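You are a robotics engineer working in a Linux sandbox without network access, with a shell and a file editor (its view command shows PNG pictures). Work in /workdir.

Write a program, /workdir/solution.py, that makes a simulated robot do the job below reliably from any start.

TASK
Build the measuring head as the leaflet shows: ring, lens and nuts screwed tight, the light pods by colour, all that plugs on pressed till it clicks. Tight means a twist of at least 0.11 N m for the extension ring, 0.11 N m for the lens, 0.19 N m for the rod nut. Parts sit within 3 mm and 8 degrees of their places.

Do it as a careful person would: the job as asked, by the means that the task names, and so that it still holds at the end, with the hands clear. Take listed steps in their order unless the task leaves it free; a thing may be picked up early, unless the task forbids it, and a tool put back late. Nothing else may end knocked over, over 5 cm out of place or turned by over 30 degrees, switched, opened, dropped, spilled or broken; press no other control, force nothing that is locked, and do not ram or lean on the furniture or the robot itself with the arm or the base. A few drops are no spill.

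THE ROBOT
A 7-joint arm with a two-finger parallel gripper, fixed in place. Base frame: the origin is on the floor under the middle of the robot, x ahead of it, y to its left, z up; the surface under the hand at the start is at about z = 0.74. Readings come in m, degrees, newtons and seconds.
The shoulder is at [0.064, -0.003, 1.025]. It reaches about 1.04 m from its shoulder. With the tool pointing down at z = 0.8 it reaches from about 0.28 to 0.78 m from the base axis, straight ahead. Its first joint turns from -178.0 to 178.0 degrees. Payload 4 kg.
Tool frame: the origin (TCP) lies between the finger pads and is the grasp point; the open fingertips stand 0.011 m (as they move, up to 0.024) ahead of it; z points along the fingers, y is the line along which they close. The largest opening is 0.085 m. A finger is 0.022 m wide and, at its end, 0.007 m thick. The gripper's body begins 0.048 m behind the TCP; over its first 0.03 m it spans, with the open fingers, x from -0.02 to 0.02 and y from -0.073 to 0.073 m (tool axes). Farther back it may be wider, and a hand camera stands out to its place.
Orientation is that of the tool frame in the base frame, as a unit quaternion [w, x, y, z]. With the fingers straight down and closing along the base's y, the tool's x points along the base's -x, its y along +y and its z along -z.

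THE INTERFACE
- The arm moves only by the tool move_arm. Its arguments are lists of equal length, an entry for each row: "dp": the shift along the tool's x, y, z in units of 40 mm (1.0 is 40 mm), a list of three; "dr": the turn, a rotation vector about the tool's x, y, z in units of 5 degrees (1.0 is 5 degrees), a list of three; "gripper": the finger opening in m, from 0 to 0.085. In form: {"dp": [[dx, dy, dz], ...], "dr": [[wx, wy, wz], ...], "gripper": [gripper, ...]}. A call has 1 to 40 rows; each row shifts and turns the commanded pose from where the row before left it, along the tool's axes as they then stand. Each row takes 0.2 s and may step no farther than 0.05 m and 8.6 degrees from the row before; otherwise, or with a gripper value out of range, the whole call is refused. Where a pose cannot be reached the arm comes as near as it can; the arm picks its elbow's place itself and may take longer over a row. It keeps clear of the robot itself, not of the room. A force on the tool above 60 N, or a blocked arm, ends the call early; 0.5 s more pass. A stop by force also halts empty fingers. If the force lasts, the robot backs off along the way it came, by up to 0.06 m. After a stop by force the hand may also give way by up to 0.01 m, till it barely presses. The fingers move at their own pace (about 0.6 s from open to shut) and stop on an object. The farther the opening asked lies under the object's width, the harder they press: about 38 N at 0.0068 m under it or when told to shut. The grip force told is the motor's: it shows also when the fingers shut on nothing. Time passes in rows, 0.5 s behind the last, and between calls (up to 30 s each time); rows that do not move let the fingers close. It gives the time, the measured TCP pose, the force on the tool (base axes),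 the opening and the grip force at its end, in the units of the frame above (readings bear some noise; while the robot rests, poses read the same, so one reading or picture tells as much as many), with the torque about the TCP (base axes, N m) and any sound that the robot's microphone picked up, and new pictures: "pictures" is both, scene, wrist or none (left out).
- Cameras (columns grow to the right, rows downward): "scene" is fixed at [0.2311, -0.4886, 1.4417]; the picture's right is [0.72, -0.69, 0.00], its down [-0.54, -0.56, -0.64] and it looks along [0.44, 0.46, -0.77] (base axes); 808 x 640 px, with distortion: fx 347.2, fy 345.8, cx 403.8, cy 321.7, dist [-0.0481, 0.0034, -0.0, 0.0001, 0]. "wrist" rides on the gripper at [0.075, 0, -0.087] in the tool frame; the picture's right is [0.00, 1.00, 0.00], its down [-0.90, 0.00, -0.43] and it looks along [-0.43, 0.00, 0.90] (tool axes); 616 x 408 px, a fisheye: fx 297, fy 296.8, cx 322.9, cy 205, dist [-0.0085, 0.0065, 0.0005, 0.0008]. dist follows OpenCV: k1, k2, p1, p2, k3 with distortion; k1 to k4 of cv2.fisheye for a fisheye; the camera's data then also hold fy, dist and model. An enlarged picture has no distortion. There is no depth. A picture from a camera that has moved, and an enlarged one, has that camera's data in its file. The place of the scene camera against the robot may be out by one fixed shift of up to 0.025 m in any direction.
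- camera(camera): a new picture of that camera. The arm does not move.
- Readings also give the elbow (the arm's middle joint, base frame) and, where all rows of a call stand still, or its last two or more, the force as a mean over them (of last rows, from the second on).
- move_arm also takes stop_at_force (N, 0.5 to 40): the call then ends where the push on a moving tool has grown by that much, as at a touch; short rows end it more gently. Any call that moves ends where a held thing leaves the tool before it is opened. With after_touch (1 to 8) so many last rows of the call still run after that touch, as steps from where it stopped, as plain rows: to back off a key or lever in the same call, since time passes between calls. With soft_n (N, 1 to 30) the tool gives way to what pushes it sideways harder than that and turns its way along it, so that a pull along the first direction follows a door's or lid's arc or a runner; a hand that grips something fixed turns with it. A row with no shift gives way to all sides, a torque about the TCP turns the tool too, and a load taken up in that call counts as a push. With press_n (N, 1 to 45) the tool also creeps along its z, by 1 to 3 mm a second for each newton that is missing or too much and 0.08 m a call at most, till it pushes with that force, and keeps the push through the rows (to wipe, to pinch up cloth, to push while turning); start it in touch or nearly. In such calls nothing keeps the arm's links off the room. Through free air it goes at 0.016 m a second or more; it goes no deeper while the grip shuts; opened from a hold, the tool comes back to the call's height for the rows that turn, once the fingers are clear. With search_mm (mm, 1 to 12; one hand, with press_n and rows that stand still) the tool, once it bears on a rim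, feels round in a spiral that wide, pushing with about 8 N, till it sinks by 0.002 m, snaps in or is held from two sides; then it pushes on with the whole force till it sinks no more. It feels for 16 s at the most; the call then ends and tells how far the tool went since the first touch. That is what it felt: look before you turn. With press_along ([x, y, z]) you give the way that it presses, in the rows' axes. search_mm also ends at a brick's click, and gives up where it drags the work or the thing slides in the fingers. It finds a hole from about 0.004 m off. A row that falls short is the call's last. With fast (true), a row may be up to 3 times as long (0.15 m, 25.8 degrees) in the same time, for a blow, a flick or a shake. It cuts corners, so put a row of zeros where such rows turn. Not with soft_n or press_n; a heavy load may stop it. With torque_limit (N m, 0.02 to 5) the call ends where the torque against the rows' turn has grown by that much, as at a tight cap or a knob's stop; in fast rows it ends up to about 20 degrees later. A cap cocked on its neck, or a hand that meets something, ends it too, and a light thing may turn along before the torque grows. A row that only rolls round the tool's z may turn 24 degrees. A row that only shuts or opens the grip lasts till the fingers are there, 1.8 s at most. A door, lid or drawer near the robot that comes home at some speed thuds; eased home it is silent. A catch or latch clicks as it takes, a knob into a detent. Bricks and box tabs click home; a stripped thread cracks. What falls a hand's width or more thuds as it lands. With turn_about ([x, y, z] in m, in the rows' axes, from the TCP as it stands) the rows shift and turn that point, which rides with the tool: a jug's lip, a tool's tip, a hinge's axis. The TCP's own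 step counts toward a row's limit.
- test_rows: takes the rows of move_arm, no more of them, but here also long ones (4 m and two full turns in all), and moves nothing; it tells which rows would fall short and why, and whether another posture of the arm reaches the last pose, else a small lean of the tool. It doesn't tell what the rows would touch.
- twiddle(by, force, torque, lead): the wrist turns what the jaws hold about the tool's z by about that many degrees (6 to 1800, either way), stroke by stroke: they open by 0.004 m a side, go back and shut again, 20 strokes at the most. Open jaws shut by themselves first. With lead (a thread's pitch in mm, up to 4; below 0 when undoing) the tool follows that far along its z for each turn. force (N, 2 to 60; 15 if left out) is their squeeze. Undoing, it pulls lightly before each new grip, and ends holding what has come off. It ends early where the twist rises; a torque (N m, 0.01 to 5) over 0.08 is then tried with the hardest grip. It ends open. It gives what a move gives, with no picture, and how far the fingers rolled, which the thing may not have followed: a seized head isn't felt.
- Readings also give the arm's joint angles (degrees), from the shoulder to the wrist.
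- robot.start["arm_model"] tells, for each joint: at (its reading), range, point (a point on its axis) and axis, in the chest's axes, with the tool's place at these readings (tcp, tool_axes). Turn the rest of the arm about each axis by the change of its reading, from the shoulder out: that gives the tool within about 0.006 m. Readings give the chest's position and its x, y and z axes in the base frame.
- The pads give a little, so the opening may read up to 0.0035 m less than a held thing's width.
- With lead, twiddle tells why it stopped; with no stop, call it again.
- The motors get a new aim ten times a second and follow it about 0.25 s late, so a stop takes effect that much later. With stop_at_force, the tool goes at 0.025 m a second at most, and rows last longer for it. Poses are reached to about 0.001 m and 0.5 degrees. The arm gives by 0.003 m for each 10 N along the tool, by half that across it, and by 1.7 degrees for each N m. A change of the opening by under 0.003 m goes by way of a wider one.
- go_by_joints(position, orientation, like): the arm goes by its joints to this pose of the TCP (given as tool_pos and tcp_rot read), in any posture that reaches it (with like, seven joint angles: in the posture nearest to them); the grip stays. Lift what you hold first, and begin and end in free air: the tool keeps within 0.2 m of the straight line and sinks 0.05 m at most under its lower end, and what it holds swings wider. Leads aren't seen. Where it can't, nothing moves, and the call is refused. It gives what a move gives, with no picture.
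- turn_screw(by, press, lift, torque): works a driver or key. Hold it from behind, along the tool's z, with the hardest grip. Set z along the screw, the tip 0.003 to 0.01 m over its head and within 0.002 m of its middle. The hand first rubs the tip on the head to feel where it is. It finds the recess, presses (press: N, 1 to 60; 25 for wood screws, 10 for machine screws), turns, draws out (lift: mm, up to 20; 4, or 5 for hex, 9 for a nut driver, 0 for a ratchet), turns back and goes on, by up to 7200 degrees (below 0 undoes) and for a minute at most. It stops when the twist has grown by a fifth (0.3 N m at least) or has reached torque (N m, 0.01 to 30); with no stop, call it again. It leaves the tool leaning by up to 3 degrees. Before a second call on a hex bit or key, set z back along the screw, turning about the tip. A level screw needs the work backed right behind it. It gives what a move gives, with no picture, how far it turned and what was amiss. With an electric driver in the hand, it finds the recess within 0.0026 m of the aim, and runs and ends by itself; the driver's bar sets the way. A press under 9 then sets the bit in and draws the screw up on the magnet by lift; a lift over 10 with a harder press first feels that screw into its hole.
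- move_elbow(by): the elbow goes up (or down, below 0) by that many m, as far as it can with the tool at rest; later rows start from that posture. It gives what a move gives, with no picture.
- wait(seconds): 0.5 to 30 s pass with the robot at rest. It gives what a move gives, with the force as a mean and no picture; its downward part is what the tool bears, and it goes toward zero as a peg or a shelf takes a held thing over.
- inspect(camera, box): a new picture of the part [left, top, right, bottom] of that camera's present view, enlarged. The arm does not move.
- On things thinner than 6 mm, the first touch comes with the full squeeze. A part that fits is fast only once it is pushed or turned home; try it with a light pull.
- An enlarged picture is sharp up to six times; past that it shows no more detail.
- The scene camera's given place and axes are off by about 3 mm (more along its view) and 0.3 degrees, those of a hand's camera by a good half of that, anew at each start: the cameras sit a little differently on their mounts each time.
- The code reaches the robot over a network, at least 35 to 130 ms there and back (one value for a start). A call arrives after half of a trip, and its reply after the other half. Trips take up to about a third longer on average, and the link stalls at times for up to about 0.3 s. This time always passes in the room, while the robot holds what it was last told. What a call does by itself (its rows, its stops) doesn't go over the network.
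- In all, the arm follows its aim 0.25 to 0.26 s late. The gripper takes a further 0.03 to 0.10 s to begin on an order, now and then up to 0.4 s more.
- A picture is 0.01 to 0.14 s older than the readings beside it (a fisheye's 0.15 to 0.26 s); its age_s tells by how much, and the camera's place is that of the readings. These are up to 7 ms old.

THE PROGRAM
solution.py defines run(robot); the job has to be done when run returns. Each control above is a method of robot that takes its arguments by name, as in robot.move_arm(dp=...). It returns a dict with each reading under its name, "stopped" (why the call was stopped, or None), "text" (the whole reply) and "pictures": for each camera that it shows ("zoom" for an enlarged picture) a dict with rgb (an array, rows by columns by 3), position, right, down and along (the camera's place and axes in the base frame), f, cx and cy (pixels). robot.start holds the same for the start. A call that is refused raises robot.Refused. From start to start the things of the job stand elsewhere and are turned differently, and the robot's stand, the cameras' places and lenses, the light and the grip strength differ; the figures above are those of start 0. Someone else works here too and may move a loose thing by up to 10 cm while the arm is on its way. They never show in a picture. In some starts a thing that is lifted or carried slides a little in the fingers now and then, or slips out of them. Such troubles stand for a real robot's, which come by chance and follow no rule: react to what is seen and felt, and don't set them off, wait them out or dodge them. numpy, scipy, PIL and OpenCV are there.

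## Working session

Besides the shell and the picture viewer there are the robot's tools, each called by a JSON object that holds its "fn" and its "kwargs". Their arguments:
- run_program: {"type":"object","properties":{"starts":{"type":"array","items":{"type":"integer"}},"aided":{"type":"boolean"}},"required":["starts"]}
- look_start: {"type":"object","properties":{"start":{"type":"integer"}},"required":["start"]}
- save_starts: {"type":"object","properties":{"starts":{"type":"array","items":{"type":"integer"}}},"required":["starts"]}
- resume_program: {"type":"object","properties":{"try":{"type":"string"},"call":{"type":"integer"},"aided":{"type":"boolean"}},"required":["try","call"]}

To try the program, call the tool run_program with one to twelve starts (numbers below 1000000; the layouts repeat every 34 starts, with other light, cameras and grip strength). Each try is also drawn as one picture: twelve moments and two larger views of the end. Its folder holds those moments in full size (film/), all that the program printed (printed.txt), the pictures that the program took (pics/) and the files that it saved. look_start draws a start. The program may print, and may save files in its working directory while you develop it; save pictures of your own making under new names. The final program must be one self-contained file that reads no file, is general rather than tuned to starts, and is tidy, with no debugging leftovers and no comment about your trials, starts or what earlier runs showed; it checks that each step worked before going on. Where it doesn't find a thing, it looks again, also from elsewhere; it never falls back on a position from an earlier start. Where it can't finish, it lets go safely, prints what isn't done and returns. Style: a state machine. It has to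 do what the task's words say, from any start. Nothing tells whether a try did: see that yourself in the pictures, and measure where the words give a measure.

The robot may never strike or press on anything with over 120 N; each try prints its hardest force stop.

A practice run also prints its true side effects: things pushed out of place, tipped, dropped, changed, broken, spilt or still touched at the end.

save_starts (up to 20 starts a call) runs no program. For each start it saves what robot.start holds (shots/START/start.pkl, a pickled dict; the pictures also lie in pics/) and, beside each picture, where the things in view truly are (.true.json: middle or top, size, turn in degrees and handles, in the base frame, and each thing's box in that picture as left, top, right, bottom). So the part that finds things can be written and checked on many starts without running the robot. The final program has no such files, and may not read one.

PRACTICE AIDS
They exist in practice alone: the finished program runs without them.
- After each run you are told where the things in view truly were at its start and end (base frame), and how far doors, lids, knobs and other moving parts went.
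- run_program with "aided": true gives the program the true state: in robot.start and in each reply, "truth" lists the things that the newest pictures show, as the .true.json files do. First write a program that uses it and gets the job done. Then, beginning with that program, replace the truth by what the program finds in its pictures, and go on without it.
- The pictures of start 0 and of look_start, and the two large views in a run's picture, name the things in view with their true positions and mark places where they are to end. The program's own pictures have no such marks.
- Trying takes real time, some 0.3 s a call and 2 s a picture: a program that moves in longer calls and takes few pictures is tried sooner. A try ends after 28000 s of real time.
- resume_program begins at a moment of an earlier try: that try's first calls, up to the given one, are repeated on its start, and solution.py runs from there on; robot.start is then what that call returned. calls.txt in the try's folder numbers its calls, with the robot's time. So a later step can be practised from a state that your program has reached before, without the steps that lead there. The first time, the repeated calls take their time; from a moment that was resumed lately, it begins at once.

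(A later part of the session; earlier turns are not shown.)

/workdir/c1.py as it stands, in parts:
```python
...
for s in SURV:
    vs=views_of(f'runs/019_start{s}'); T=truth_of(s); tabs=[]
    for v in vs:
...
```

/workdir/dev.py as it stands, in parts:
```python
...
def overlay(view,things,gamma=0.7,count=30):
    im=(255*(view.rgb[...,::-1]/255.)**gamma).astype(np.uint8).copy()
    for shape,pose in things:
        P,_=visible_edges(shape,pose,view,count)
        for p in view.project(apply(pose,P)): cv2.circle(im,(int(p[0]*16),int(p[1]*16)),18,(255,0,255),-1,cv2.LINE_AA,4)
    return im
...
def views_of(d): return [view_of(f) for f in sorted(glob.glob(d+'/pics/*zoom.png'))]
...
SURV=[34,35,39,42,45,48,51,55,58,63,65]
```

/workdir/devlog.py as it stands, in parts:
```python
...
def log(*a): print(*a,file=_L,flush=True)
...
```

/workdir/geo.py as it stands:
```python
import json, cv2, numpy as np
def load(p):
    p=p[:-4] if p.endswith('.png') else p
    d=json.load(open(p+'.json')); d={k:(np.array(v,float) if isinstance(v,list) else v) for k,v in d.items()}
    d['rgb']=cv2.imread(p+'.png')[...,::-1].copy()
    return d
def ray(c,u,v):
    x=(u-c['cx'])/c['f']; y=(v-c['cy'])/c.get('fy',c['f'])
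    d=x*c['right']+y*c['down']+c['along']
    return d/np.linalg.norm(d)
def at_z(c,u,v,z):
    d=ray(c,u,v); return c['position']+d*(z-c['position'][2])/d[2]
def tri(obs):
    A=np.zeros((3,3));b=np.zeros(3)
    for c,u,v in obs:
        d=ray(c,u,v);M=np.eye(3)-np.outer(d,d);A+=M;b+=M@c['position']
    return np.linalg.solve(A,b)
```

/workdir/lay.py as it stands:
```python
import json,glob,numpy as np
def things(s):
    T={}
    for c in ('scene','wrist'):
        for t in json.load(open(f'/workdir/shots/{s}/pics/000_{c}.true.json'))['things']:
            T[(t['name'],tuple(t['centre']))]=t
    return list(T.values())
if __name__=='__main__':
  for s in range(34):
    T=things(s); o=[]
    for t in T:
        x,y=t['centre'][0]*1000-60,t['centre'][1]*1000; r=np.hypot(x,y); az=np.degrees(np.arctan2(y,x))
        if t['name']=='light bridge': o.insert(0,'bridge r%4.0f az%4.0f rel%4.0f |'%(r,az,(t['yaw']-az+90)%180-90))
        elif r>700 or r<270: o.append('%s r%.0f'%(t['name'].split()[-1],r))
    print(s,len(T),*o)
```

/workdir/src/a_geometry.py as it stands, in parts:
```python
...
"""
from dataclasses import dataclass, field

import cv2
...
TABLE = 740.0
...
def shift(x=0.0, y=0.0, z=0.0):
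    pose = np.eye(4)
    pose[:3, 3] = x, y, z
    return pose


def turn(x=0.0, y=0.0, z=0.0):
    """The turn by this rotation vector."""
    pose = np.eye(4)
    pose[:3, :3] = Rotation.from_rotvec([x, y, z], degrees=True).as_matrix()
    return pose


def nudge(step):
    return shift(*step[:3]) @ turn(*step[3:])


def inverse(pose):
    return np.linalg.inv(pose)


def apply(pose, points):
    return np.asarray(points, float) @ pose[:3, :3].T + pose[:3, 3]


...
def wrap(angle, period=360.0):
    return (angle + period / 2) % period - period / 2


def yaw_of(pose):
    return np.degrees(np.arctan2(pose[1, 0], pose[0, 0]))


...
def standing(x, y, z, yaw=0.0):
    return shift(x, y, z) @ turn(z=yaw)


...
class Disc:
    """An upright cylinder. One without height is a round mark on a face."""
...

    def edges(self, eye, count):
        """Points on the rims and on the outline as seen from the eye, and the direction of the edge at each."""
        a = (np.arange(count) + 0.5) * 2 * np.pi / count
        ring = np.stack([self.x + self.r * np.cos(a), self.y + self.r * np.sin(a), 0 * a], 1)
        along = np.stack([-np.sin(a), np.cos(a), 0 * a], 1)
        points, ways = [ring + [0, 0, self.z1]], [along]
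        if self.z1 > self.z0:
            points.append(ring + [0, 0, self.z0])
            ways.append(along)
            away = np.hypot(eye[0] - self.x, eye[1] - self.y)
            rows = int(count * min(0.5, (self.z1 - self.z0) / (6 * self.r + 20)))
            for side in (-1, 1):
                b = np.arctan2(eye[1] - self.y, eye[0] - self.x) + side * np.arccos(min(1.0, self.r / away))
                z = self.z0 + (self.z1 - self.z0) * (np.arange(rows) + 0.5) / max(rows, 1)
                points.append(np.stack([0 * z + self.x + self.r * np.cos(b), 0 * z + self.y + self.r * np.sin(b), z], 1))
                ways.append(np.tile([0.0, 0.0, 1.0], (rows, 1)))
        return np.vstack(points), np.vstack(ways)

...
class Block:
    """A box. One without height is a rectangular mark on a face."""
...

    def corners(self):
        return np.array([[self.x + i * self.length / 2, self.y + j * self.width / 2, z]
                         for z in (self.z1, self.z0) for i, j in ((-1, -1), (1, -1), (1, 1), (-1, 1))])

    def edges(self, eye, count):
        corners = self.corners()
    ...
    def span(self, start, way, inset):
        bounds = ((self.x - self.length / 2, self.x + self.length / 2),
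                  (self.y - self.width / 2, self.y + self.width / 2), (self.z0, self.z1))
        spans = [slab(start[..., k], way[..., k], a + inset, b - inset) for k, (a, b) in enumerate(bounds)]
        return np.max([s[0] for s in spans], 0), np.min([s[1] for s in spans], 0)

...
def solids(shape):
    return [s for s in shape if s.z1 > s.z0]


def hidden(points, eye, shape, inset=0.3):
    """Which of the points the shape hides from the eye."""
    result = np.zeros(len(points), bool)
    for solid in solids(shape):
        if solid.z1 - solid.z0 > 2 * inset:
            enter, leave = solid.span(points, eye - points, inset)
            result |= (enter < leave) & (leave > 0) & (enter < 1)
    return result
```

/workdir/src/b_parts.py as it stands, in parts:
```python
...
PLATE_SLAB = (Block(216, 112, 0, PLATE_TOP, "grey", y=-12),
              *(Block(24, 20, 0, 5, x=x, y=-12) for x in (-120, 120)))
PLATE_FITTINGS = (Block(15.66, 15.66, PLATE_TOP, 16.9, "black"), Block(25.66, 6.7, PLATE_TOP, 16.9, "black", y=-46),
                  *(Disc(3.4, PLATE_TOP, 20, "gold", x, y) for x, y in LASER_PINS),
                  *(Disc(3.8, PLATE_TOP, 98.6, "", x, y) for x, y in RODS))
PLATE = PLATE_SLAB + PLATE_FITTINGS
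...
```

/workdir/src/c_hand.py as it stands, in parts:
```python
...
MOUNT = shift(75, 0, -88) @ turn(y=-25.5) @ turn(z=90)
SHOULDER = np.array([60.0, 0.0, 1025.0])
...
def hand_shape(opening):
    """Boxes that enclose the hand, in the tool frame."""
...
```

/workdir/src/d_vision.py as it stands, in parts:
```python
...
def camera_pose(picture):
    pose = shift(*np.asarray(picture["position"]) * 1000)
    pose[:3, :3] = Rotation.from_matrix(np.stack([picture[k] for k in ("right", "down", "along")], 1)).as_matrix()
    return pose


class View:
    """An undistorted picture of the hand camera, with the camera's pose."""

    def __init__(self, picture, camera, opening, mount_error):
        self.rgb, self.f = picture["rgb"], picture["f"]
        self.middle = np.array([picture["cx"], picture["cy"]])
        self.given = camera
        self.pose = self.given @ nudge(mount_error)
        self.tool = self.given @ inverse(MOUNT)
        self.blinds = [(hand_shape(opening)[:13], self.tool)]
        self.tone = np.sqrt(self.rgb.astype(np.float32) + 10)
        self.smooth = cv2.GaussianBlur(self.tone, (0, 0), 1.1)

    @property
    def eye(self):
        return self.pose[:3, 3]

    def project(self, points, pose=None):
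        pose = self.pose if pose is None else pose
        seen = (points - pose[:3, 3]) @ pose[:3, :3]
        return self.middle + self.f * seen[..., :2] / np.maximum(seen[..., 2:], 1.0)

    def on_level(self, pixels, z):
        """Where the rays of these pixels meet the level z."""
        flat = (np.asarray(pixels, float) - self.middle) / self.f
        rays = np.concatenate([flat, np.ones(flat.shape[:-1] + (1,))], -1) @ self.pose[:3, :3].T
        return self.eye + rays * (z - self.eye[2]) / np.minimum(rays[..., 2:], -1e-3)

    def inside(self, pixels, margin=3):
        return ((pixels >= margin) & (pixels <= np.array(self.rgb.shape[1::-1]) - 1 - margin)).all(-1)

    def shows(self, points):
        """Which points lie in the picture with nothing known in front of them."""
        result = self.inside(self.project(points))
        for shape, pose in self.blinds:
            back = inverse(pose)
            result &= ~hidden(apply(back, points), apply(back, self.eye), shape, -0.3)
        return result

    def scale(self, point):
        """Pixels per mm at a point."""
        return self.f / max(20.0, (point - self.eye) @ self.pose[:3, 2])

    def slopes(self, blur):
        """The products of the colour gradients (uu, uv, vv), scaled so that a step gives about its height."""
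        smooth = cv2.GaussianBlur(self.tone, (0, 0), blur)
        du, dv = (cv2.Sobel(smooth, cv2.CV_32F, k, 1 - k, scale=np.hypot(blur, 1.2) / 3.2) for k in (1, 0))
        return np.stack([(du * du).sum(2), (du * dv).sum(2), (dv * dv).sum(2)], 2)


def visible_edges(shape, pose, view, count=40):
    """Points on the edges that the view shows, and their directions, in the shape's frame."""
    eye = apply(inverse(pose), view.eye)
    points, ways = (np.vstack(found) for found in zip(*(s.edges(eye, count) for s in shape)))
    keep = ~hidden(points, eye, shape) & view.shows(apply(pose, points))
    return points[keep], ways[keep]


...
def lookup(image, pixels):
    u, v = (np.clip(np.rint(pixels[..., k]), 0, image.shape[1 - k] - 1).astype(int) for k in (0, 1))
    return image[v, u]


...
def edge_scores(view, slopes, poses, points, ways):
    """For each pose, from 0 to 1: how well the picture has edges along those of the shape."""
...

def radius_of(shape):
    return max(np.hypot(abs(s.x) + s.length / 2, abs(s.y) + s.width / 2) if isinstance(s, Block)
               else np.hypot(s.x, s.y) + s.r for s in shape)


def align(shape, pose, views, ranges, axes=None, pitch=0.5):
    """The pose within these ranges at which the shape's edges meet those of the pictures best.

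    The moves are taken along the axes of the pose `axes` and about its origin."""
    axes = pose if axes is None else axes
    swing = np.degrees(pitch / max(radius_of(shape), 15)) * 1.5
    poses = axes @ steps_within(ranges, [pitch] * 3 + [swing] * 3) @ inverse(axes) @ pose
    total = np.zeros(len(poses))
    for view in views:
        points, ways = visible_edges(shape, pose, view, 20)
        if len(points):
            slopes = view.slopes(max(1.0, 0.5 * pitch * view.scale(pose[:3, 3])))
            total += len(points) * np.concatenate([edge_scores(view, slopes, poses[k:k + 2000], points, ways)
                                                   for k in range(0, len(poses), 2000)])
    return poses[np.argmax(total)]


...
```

```bash
cd /workdir && python - <<'E'
p='src/d_vision.py'; s=open(p).read()
a=s.index('class View:'); b=s.index('    def scale(self')
s=s[:a]+'''class View:
    """An undistorted picture of the hand camera, with the camera's pose and what is known to block its sight."""
    COARSE = 3

    def __init__(self, picture, camera, opening, mount_error):
        self.rgb, self.f = picture["rgb"], picture["f"]
        self.middle = np.array([picture["cx"], picture["cy"]])
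        self.given = camera
        self.pose = camera @ nudge(mount_error)
        self.tool = camera @ inverse(MOUNT)
        self.tone = np.sqrt(self.rgb.astype(np.float32) + 10)
        self.smooth = cv2.GaussianBlur(self.tone, (0, 0), 1.1)
        self.cover = np.full([size // self.COARSE + 1 for size in self.rgb.shape[:2]], np.inf)
        self.blind(hand_shape(opening)[:13], self.tool, 0.3)
        self.known_slopes = {}

    @property
    def eye(self):
        return self.pose[:3, 3]

    def project(self, points, pose=None):
        pose = self.pose if pose is None else pose
        seen = (points - pose[:3, 3]) @ pose[:3, :3]
        return self.middle + self.f * seen[..., :2] / np.maximum(seen[..., 2:], 1.0)

    def rays(self, pixels):
        flat = (np.asarray(pixels, float) - self.middle) / self.f
        return np.concatenate([flat, np.ones(flat.shape[:-1] + (1,))], -1) @ self.pose[:3, :3].T

    def on_level(self, pixels, z):
        """Where the rays of these pixels meet the level z."""
        rays = self.rays(pixels)
        return self.eye + rays * (z - self.eye[2]) / np.minimum(rays[..., 2:], -1e-3)

    def depth(self, points):
        return (points - self.eye) @ self.pose[:3, 2]

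    def inside(self, pixels, margin=3):
        return ((pixels >= margin) & (pixels <= np.array(self.rgb.shape[1::-1]) - 1 - margin)).all(-1)

    def cast(self, shape, pose, pixels, grow=0.0):
        """For each pixel the depth at which it meets the shape, and the number of the piece met (else -1)."""
        back = inverse(pose)
        eye, ways = apply(back, self.eye), self.rays(pixels) @ back[:3, :3].T
        depth, piece = np.full(ways.shape[:-1], np.inf), np.full(ways.shape[:-1], -1)
        for number, solid in enumerate(shape):
            enter, leave = solid.span(eye, ways, -grow - 0.01 * (number + 1))
            nearer = (enter < leave) & (enter > 0) & (enter < depth)
            depth[nearer], piece[nearer] = enter[nearer], number
        return depth, piece

    def window(self, shape, pose, grow=0.0):
        """The corners of the picture's part that the shape takes up."""
        pixels = self.project(apply(pose, bounds(tuple(shape), grow).corners()))
        return pixels.min(0), pixels.max(0)

    def blind(self, shape, pose, grow=0.5):
        """Notes that the shape hides what is behind it."""
        for solid in solids(shape):
            low, high = (np.clip(corner / self.COARSE + k, 0, self.cover.shape[::-1]).astype(int)
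                         for corner, k in zip(self.window([solid], pose, grow), (0, 2)))
            if (high > low).all():
                pixels = np.stack(np.meshgrid(*map(np.arange, low, high)), -1) * self.COARSE
                part = self.cover[low[1]:high[1], low[0]:high[0]]
                np.minimum(part, self.cast([solid], pose, pixels, grow)[0], out=part)

    def shows(self, points):
        """Which points lie in the picture with nothing known in front of them."""
        pixels = self.project(points)
        return self.inside(pixels) & (self.depth(points) < lookup(self.cover, pixels / self.COARSE))

'''+s[b:]
s=s.replace("return self.f / max(20.0, (point - self.eye) @ self.pose[:3, 2])","return self.f / max(20.0, self.depth(point))")
s=s.replace('''        smooth = cv2.GaussianBlur(self.tone, (0, 0), blur)
        du, dv = (cv2.Sobel(smooth, cv2.CV_32F, k, 1 - k, scale=np.hypot(blur, 1.2) / 3.2) for k in (1, 0))
        return np.stack([(du * du).sum(2), (du * dv).sum(2), (dv * dv).sum(2)], 2)
''','''        blur = 2 ** (round(2 * np.log2(max(blur, 1.0))) / 2)
        if blur not in self.known_slopes:
            smooth = cv2.GaussianBlur(self.tone, (0, 0), blur)
            du, dv = (cv2.Sobel(smooth, cv2.CV_32F, k, 1 - k, scale=np.hypot(blur, 1.2) / 3.2) for k in (1, 0))
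            self.known_slopes[blur] = np.stack([(du * du).sum(2), (du * dv).sum(2), (dv * dv).sum(2)], 2)
        return self.known_slopes[blur]
''')
a=s.index('def radius_of'); b=s.index('def align')
s=s[:a]+s[b:]
s=s.replace("swing = np.degrees(pitch / max(radius_of(shape), 15)) * 1.5","swing = np.degrees(pitch / max(radius_of(shape), 15)) * 1.5")
s=s.replace("view.slopes(max(1.0, 0.5 * pitch * view.scale(pose[:3, 3])))","view.slopes(0.5 * pitch * view.scale(pose[:3, 3]))")
open(p,'w').write(s)

p='src/a_geometry.py'; s=open(p).read()
s=s.replace("from dataclasses import dataclass, field\n","from dataclasses import dataclass, field, replace\nfrom functools import lru_cache\n")
s=s.replace('''    def edges(self, eye, count):
        """Points on the rims''','''    def corners(self):
        return Block(2 * self.r, 2 * self.r, self.z0, self.z1, x=self.x, y=self.y).corners()

    def edges(self, eye, count):
        """Points on the rims''')
s=s.replace('''def hidden(points''','''@lru_cache(maxsize=500)
def bounds(shape, grow=0.0):
    """The box round a shape."""
    corners = np.vstack([solid.corners() for solid in shape])
    low, high = corners.min(0) - grow, corners.max(0) + grow
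    return Block(*(high - low)[:2], low[2], high[2], "", *(high + low)[:2] / 2)


def middle_of(shape):
    return bounds(shape).corners().mean(0)


def radius_of(shape):
    box = bounds(shape)
    return max(box.length, box.width, box.z1 - box.z0) / 2


def hidden(points''')
s=s.replace('''        bounds = ((self.x''','''        limits = ((self.x''').replace("enumerate(bounds)","enumerate(limits)")
s=s.replace('''        return np.max([s[0] for s in spans], 0), np.min([s[1] for s in spans], 0)''','''        return reduce(np.maximum, [s[0] for s in spans]), reduce(np.minimum, [s[1] for s in spans])''').replace("import lru_cache","import lru_cache, reduce")
open(p,'w').write(s)
E
cat > src/e_search.py <<'E'


# ---------------------------------------------------------------- finding things by their colours

COLOURS = ("table", "grey", "black", "red", "gold", "green", "blue", "purple")
HUES = {"red": (8, 28), "gold": (68, 30), "green": (132, 32), "blue": (-120, 34), "purple": (-55, 28)}
GREY_TINT = np.array([-0.06, -0.095], np.float32)


def ramp(value, low, high):
    return np.clip((value - low) / (high - low), 0, 1)


def tint_and_light(view):
    """The logarithms of red over green and green over blue, and of the brightness."""
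    level = cv2.GaussianBlur(view.rgb.astype(np.float32), (0, 0), 0.8) + 8
    return np.log(level[..., :2] / level[..., 1:]), np.log(level.mean(2))


def table_tint(views):
    """The commonest warm tint within the arm's reach."""
    samples = []
    for view in views:
        pixels = np.stack(np.meshgrid(*(np.arange(4, size, 6) for size in view.rgb.shape[1::-1])), -1).reshape(-1, 2)
        points = view.on_level(pixels, TABLE)
        away = np.hypot(*(points - SHOULDER)[:, :2].T)
        samples.append(lookup(tint_and_light(view)[0], pixels)[(away > 380) & (away < 800) & view.shows(points)])
    samples = np.vstack(samples)
    counts, *edges = np.histogram2d(*samples.T, bins=80, range=[[-0.3, 0.5]] * 2)
    counts = cv2.GaussianBlur(counts, (0, 0), 1.2)
    peaks = np.argwhere((counts == cv2.dilate(counts, np.ones((5, 5)))) & (counts > 0.15 * counts.max()))
    tint = max(edges[0][peaks] + 0.005, key=sum)
    return np.median(samples[np.linalg.norm(samples - tint, axis=1) < 0.03], 0)


def colour_maps(view, table):
    """For each pixel and each of the COLOURS, from 0 to 1: how well it suits."""
    tint, light = tint_and_light(view)
    plain = ramp(np.linalg.norm(tint - table, axis=2), 0.065, 0.035)
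    light -= np.percentile(light[plain > 0.5], 60) if plain.mean() > 0.05 else np.median(light)
    tint -= table + GREY_TINT
    depth, hue = np.linalg.norm(tint, axis=2), np.degrees(np.arctan2(tint[..., 1], tint[..., 0]))
    maps = {name: ramp(np.abs(wrap(hue - middle)), half + 6, half - 6) * ramp(depth, 0.14, 0.24) * (1 - plain)
            for name, (middle, half) in HUES.items()}
    maps["gold"] *= ramp(depth, 0.18, 0.28)
    maps["table"] = plain * ramp(light, -1.2, -0.7)
    maps["black"] = ramp(light, -0.4, -0.8) * ramp(depth, 0.65, 0.45)
    maps["grey"] = (1 - plain) * ramp(depth, 0.24, 0.14) * ramp(light, -1.0, -0.6)
    return np.stack([maps[name] for name in COLOURS], 2).astype(np.float32)


@dataclass
class Sketch:
    """Pixels on a shape and round it, with the colour that each should have or, round it, should not have."""
    pixels: np.ndarray
    colours: np.ndarray
    round_it: np.ndarray
    depths: np.ndarray
    pitch: float


def sketch(shape, pose, view):
    centre = apply(pose, middle_of(shape))
    pitch = max(1.2, bounds(shape).width / 16) * view.scale(centre)
    low, high = view.window(shape, pose)
    if (high - low).max() > 150 * pitch:
        return None
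    pixels = np.stack(np.meshgrid(*(np.arange(a - 3 * pitch, b + 3 * pitch, pitch) for a, b in zip(low, high))), -1)
    depths, piece = view.cast(shape, pose, pixels)
    numbers = np.array([COLOURS.index(solid.colour) + 1 if solid.colour else 0 for solid in shape] + [0], np.uint8)
    colours = numbers[piece]
    beside = np.where(cv2.dilate(colours, np.ones((3, 3))) > 0, cv2.dilate(colours, np.ones((3, 3))),
                      cv2.dilate(colours, np.ones((5, 5))))
    round_it = (piece < 0) & (beside > 1)
    colours = np.where(round_it, beside, colours)
    keep = colours > 0
    depths = np.where(round_it, view.depth(centre), depths)
    return Sketch(pixels[keep], colours[keep].astype(int) - 1, round_it[keep], depths[keep], pitch)


def colour_scores(view, maps, drawn, moves):
    """For each move of a sketch in the picture, from 0 to 1: how well the colours agree."""
    pixels = drawn.pixels + moves[:, None]
    seen = view.inside(pixels) & (drawn.depths < lookup(view.cover, pixels / view.COARSE))
    u, v = (np.clip(np.rint(pixels[..., k]), 0, maps.shape[1 - k] - 1).astype(int) for k in (0, 1))
    agrees = np.abs(drawn.round_it - maps[v, u, drawn.colours])
    groups = np.where(drawn.round_it, -1, drawn.colours)
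    members = (groups[:, None] == np.unique(groups)).astype(np.float32)
    counts = seen @ members
    shares = ((agrees * seen) @ members + 0.5) / (counts + 1.5)
    weights = np.sqrt(members.sum(0)) * np.where(np.unique(groups) < 0, 1.5, 1.0)
    return np.exp(np.log(shares) @ weights / weights.sum()) * ramp(seen[:, ~drawn.round_it].mean(1), 0.3, 0.7)


def best_by_colour(shape, pose, view, maps, reach):
    """Slides a pose on its level by up to about reach, to where the colours agree best. Gives score and pose."""
    drawn = sketch(shape, pose, view)
    if drawn is None or drawn.round_it.all():
        return 0.0, pose
    centre = apply(pose, middle_of(shape))
    grid = np.stack(np.meshgrid(*[np.arange(-2, 3)] * 2), -1).reshape(-1, 2)
    move, step, score = np.zeros(2), reach * view.scale(centre) / 2.5, 0.0
    while step > 0.3 * drawn.pitch:
        moves = move + step * grid
        scores = colour_scores(view, maps, drawn, moves)
        move, score, step = moves[scores.argmax()], float(scores.max()), step / 3
        if score < 0.25:
            break
    return score, shift(*view.on_level(view.project(centre) + move, centre[2]) - centre) @ pose


def edge_score(shape, pose, view):
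    points, ways = visible_edges(shape, pose, view, 24)
    if len(points) < 10:
        return 0.0
    return float(edge_scores(view, view.slopes(0.3 * view.scale(pose[:3, 3])), pose[None], points, ways)[0])


def spots(view, image, size, least):
    """The pixels where a colour map, smoothed over so many mm, has a peak."""
    sigma = size * view.scale(view.on_level(view.middle, TABLE)) / 3
    shrink = max(1, int(sigma / 2))
    small = cv2.resize(image, None, fx=1 / shrink, fy=1 / shrink, interpolation=cv2.INTER_AREA)
    small = cv2.GaussianBlur(small, (0, 0), sigma / shrink)
    span = 2 * int(1.5 * sigma / shrink) + 1
    rows, columns = np.nonzero((small == cv2.dilate(small, np.ones((span, span)))) & (small > least))
    found = []
    for k in np.argsort(-small[rows, columns]):
        pixel = (np.array([columns[k], rows[k]]) + 0.5) * shrink
        if all(np.linalg.norm(pixel - other) > 2 * sigma for other in found):
            found.append(pixel)
    return found
E
cat > p1.py <<'E'
from dev import *
SLAB_PLAIN=(PLATE_SLAB[0],)+PLATE_FITTINGS[:2]
def find_plate(views,tint):
    best=[]
    for v in views:
        m=colour_maps(v,tint); g=m[...,1]
        for px in spots(v,g,110,0.4):
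            c=v.on_level(px,TABLE+12)
            if not 250<np.hypot(*(c-SHOULDER)[:2])<800: continue
            s,p=max((best_by_colour(SLAB_PLAIN[:1],standing(c[0],c[1],TABLE,a)@shift(y=12),v,m,35) for a in range(0,180,10)),key=lambda t:t[0])
            if s>0.6:
                o=[]
                for q in (p,p@shift(y=-12)@turn(z=180)@shift(y=12)):
                    q=align(PLATE,q,[v],[8,8,0,0,0,7],pitch=2); q=align(PLATE,q,[v],[2,2,0,0,0,1.5],pitch=0.7)
                    o.append((edge_score(PLATE_FITTINGS[:4],q,v),edge_score(PLATE,q,v),q))
                o.sort(key=lambda t:-t[0]); best.append((s*o[0][1],s,o[0][0],o[1][0],o[0][2]))
    return sorted(best,key=lambda t:-t[0])
ims=[]; PL={}
for s in SURV:
    t=time.time(); vs=views_of(f'runs/019_start{s}'); tint=table_tint(vs[2:10])
    b=find_plate(vs,tint); print(s,tint,[(np.round(x[:4],2).tolist(),x[4][:2,3].round(0).tolist(),round(yaw_of(x[4]),1)) for x in b[:3]],round(time.time()-t,1))
    P=b[0][4]; PL[s]=(P,tint)
    gx,gy=np.meshgrid(np.arange(-700,700,2.5),np.arange(550,-250,-2.5)); W=apply(P,np.stack([gx,gy,0*gx],-1))
    im=np.zeros(gx.shape+(3,),np.uint8); q=np.zeros(gx.shape)
    for v in vs:
        px=v.project(W).astype(np.float32); ok=v.inside(px)&(v.depth(W)>50); w=ok/np.linalg.norm(W-v.eye,axis=2)
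        r=cv2.remap(v.rgb[...,::-1],px[...,0],px[...,1],cv2.INTER_LINEAR); im[w>q]=r[w>q]; q=np.maximum(q,w)
    for x in range(-600,700,200):
        for y in range(-200,600,100): cv2.circle(im,(int((x+700)/2.5),int((550-y)/2.5)),2,(0,0,255),-1)
    ims.append(im)
pickle.dump(PL,open('plates.pkl','wb')); grid(ims,3,'v/a.png')
E
python p1.py
```

```text
34 [0.02 0.14] [([0.61, 0.91, 0.75, 0.02], [492.0, -46.0], np.float64(-90.0)), ([0.38, 0.83, 0.49, 0.11], [494.0, -41.0], np.float64(-88.1)), ([0.32, 0.9, 0.44, 0.13], [494.0, -54.0], np.float64(-90.8))] 15.8
35 [0.1  0.21] [([0.54, 0.89, 0.66, 0.1], [451.0, 383.0], np.float64(-45.4)), ([0.54, 0.88, 0.71, 0.05], [451.0, 383.0], np.float64(-45.0)), ([0.24, 0.86, 0.33, 0.07], [457.0, 376.0], np.float64(-46.6))] 14.9
39 [-0.02  0.15] [([0.65, 0.91, 0.79, 0.08], [448.0, 316.0], np.float64(-45.0)), ([0.61, 0.88, 0.79, 0.07], [448.0, 316.0], np.float64(-45.0)), ([0.57, 0.89, 0.71, 0.07], [449.0, 312.0], np.float64(-45.0))] 12.1
42 [0.1 0.2] [([0.59, 0.89, 0.76, 0.07], [485.0, 277.0], np.float64(-45.0)), ([0.15, 0.75, 0.3, 0.22], [528.0, 242.0], np.float64(-38.5)), ([0.14, 0.68, 0.21, 0.03], [365.0, 493.0], np.float64(-58.0))] 13.7
45 [0.04 0.18] [([0.59, 0.89, 0.73, 0.39], [555.0, 277.0], np.float64(-44.9)), ([0.58, 0.9, 0.73, 0.05], [556.0, 277.0], np.float64(-45.0)), ([0.55, 0.88, 0.65, 0.35], [554.0, 278.0], np.float64(-44.7))] 13.2
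48 [0.08 0.2 ] [([0.56, 0.89, 0.73, 0.05], [521.0, 313.0], np.float64(-44.7)), ([0.55, 0.89, 0.66, 0.32], [523.0, 312.0], np.float64(-45.0)), ([0.54, 0.9, 0.63, 0.25], [522.0, 312.0], np.float64(-44.6))] 13.0
51 [0.08 0.22] [([0.57, 0.92, 0.7, 0.11], [639.0, 0.0], np.float64(-90.8)), ([0.42, 0.87, 0.58, 0.25], [640.0, 6.0], np.float64(-87.3)), ([0.28, 0.87, 0.39, 0.08], [639.0, 7.0], np.float64(-87.7))] 12.9
55 [0.07 0.18] [([0.59, 0.89, 0.74, 0.05], [594.0, 313.0], np.float64(-45.0)), ([0.28, 0.86, 0.34, 0.28], [586.0, 321.0], np.float64(-42.7)), ([0.25, 0.9, 0.28, 0.12], [600.0, 306.0], np.float64(-44.9))] 12.1
58 [0.04 0.18] [([0.63, 0.91, 0.74, 0.1], [452.0, 313.0], np.float64(-45.0)), ([0.59, 0.88, 0.77, 0.16], [452.0, 312.0], np.float64(-45.0)), ([0.56, 0.87, 0.72, 0.32], [452.0, 312.0], np.float64(-45.0))] 11.7
63 [0.1  0.21] [([0.65, 0.92, 0.78, 0.08], [451.0, 313.0], np.float64(-44.6)), ([0.58, 0.9, 0.7, 0.03], [453.0, 311.0], np.float64(-45.0)), ([0.53, 0.88, 0.64, 0.22], [452.0, 311.0], np.float64(-44.5))] 11.5
65 [0.07 0.18] [([0.62, 0.9, 0.75, 0.04], [493.0, -198.0], np.float64(-90.0)), ([0.61, 0.91, 0.76, 0.05], [493.0, -197.0], np.float64(-89.6)), ([0.22, 0.82, 0.14, 0.03], [492.0, -212.0], np.float64(-94.3))] 16.9
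```

View /workdir/v/a.png

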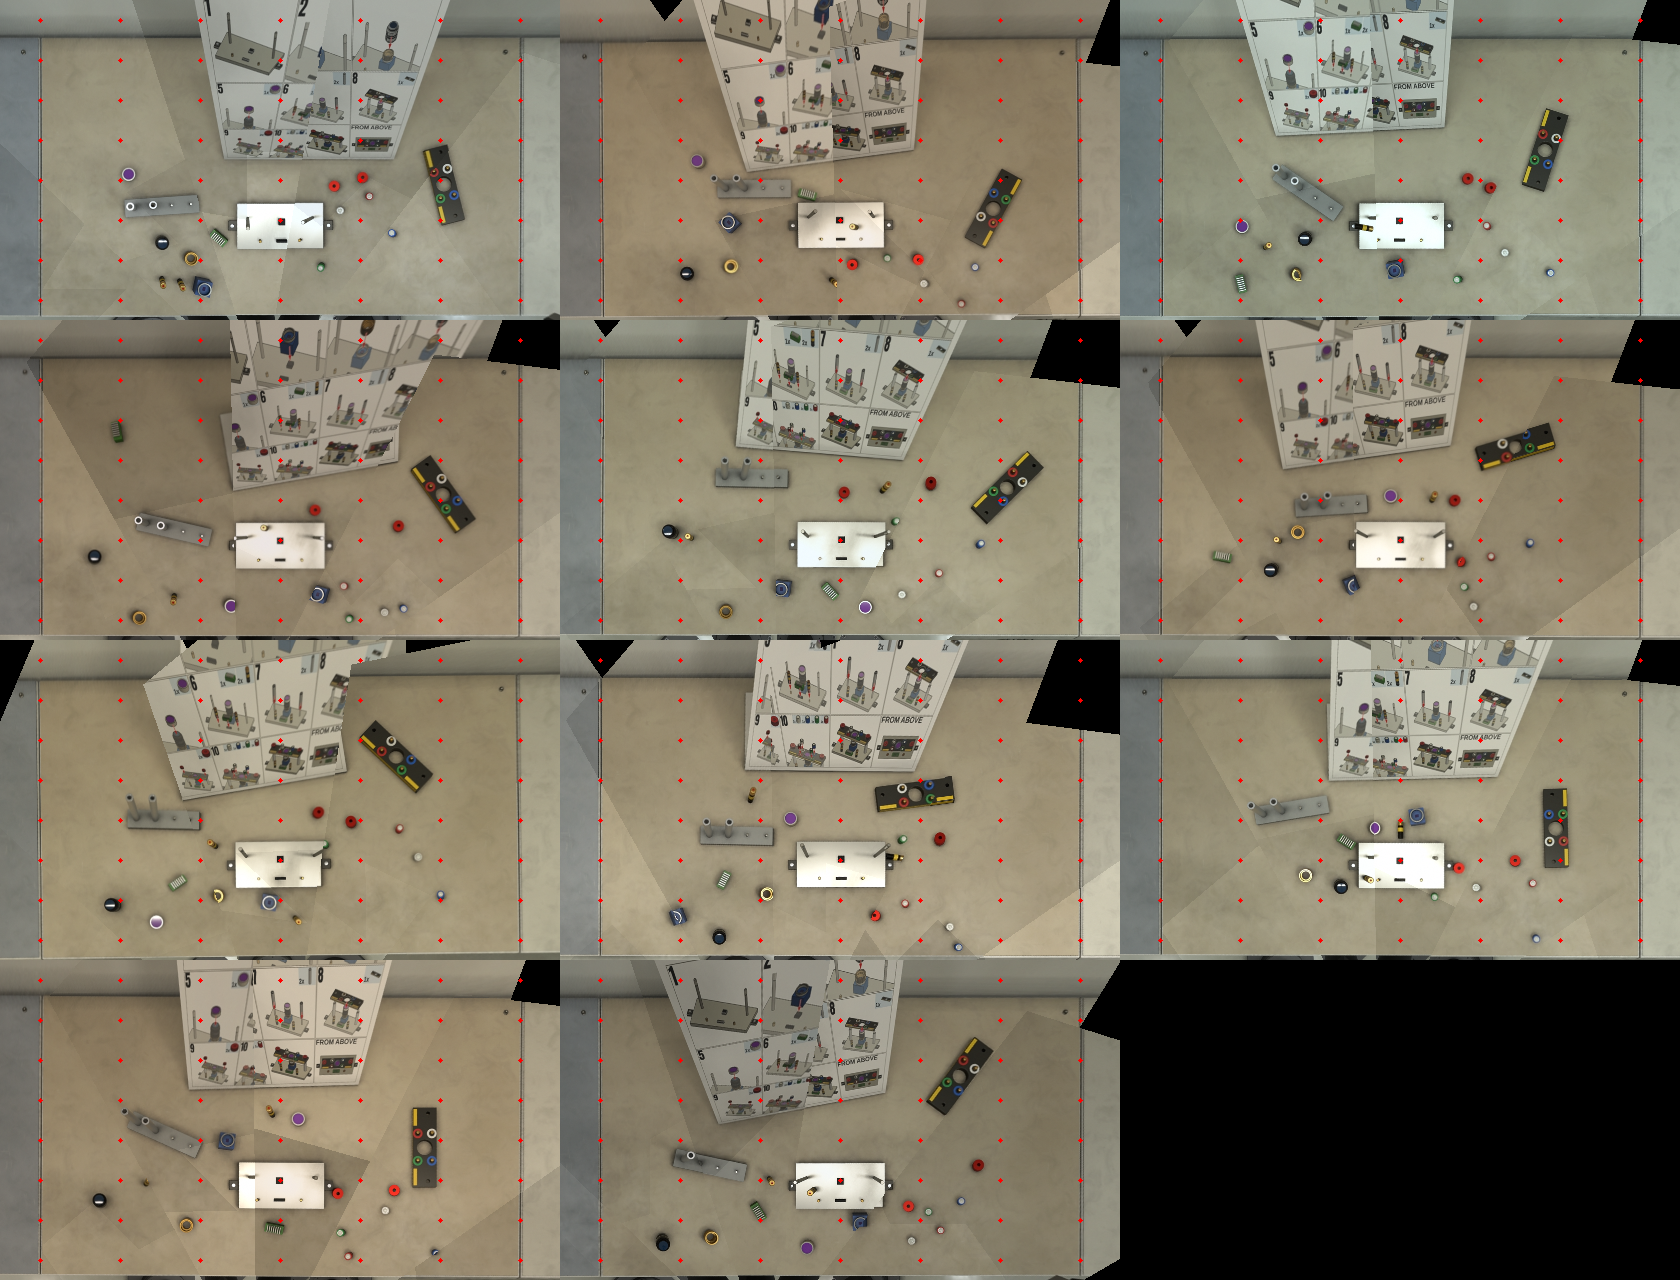

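```bash
cd /workdir
cat > r1.py <<'E'
from dev import *
me=np.array([-0.88,-0.3,1.77,-0.07,-0.15,0.12])
fs=['runs/017_start2/pics/%s_zoom.png'%n for n in (264,273,292,300)]+['runs/006_start2/pics/%s_zoom.png'%n for n in (110,115)]
vs=[]
for f in fs:
    p=load(f); vs.append(View(p,shift(0.1,-0.85,0)@camera_pose(p),34,me))
d=np.array([606.33-616.01,129.94-175.02]); yaw=np.degrees(np.arctan2(d[1],d[0])); print(np.hypot(*d),yaw)
P=standing(616.01,175.02,740,yaw)@shift(69)
RACK=(Block(184,44,0,10),*(Disc(3,10,19,'',x) for x in (-69,-23,23,69)))
grid([overlay(v,[(RACK,P)],count=40) for v in vs],3,'v/a.png',0.8)
PL=pickle.load(open('plates.pkl','rb'))
E
python r1.py; grep -o "stopped in row.*" runs/017_start2/log.txt | head -1 | cut -c1-400
```

```text
46.107578552771564 -102.1190584847036
stopped in row 15: the force on the tool changed by as much as was asked; the commanded pose now lies on the row's line, as far along as the tool got", 'stops so far': '7, the hardest at 82 N', 'stopped in row 15': "the force on the tool changed by as much as was asked; the commanded pose now lies on the row's line, as far along as the tool got"}
```

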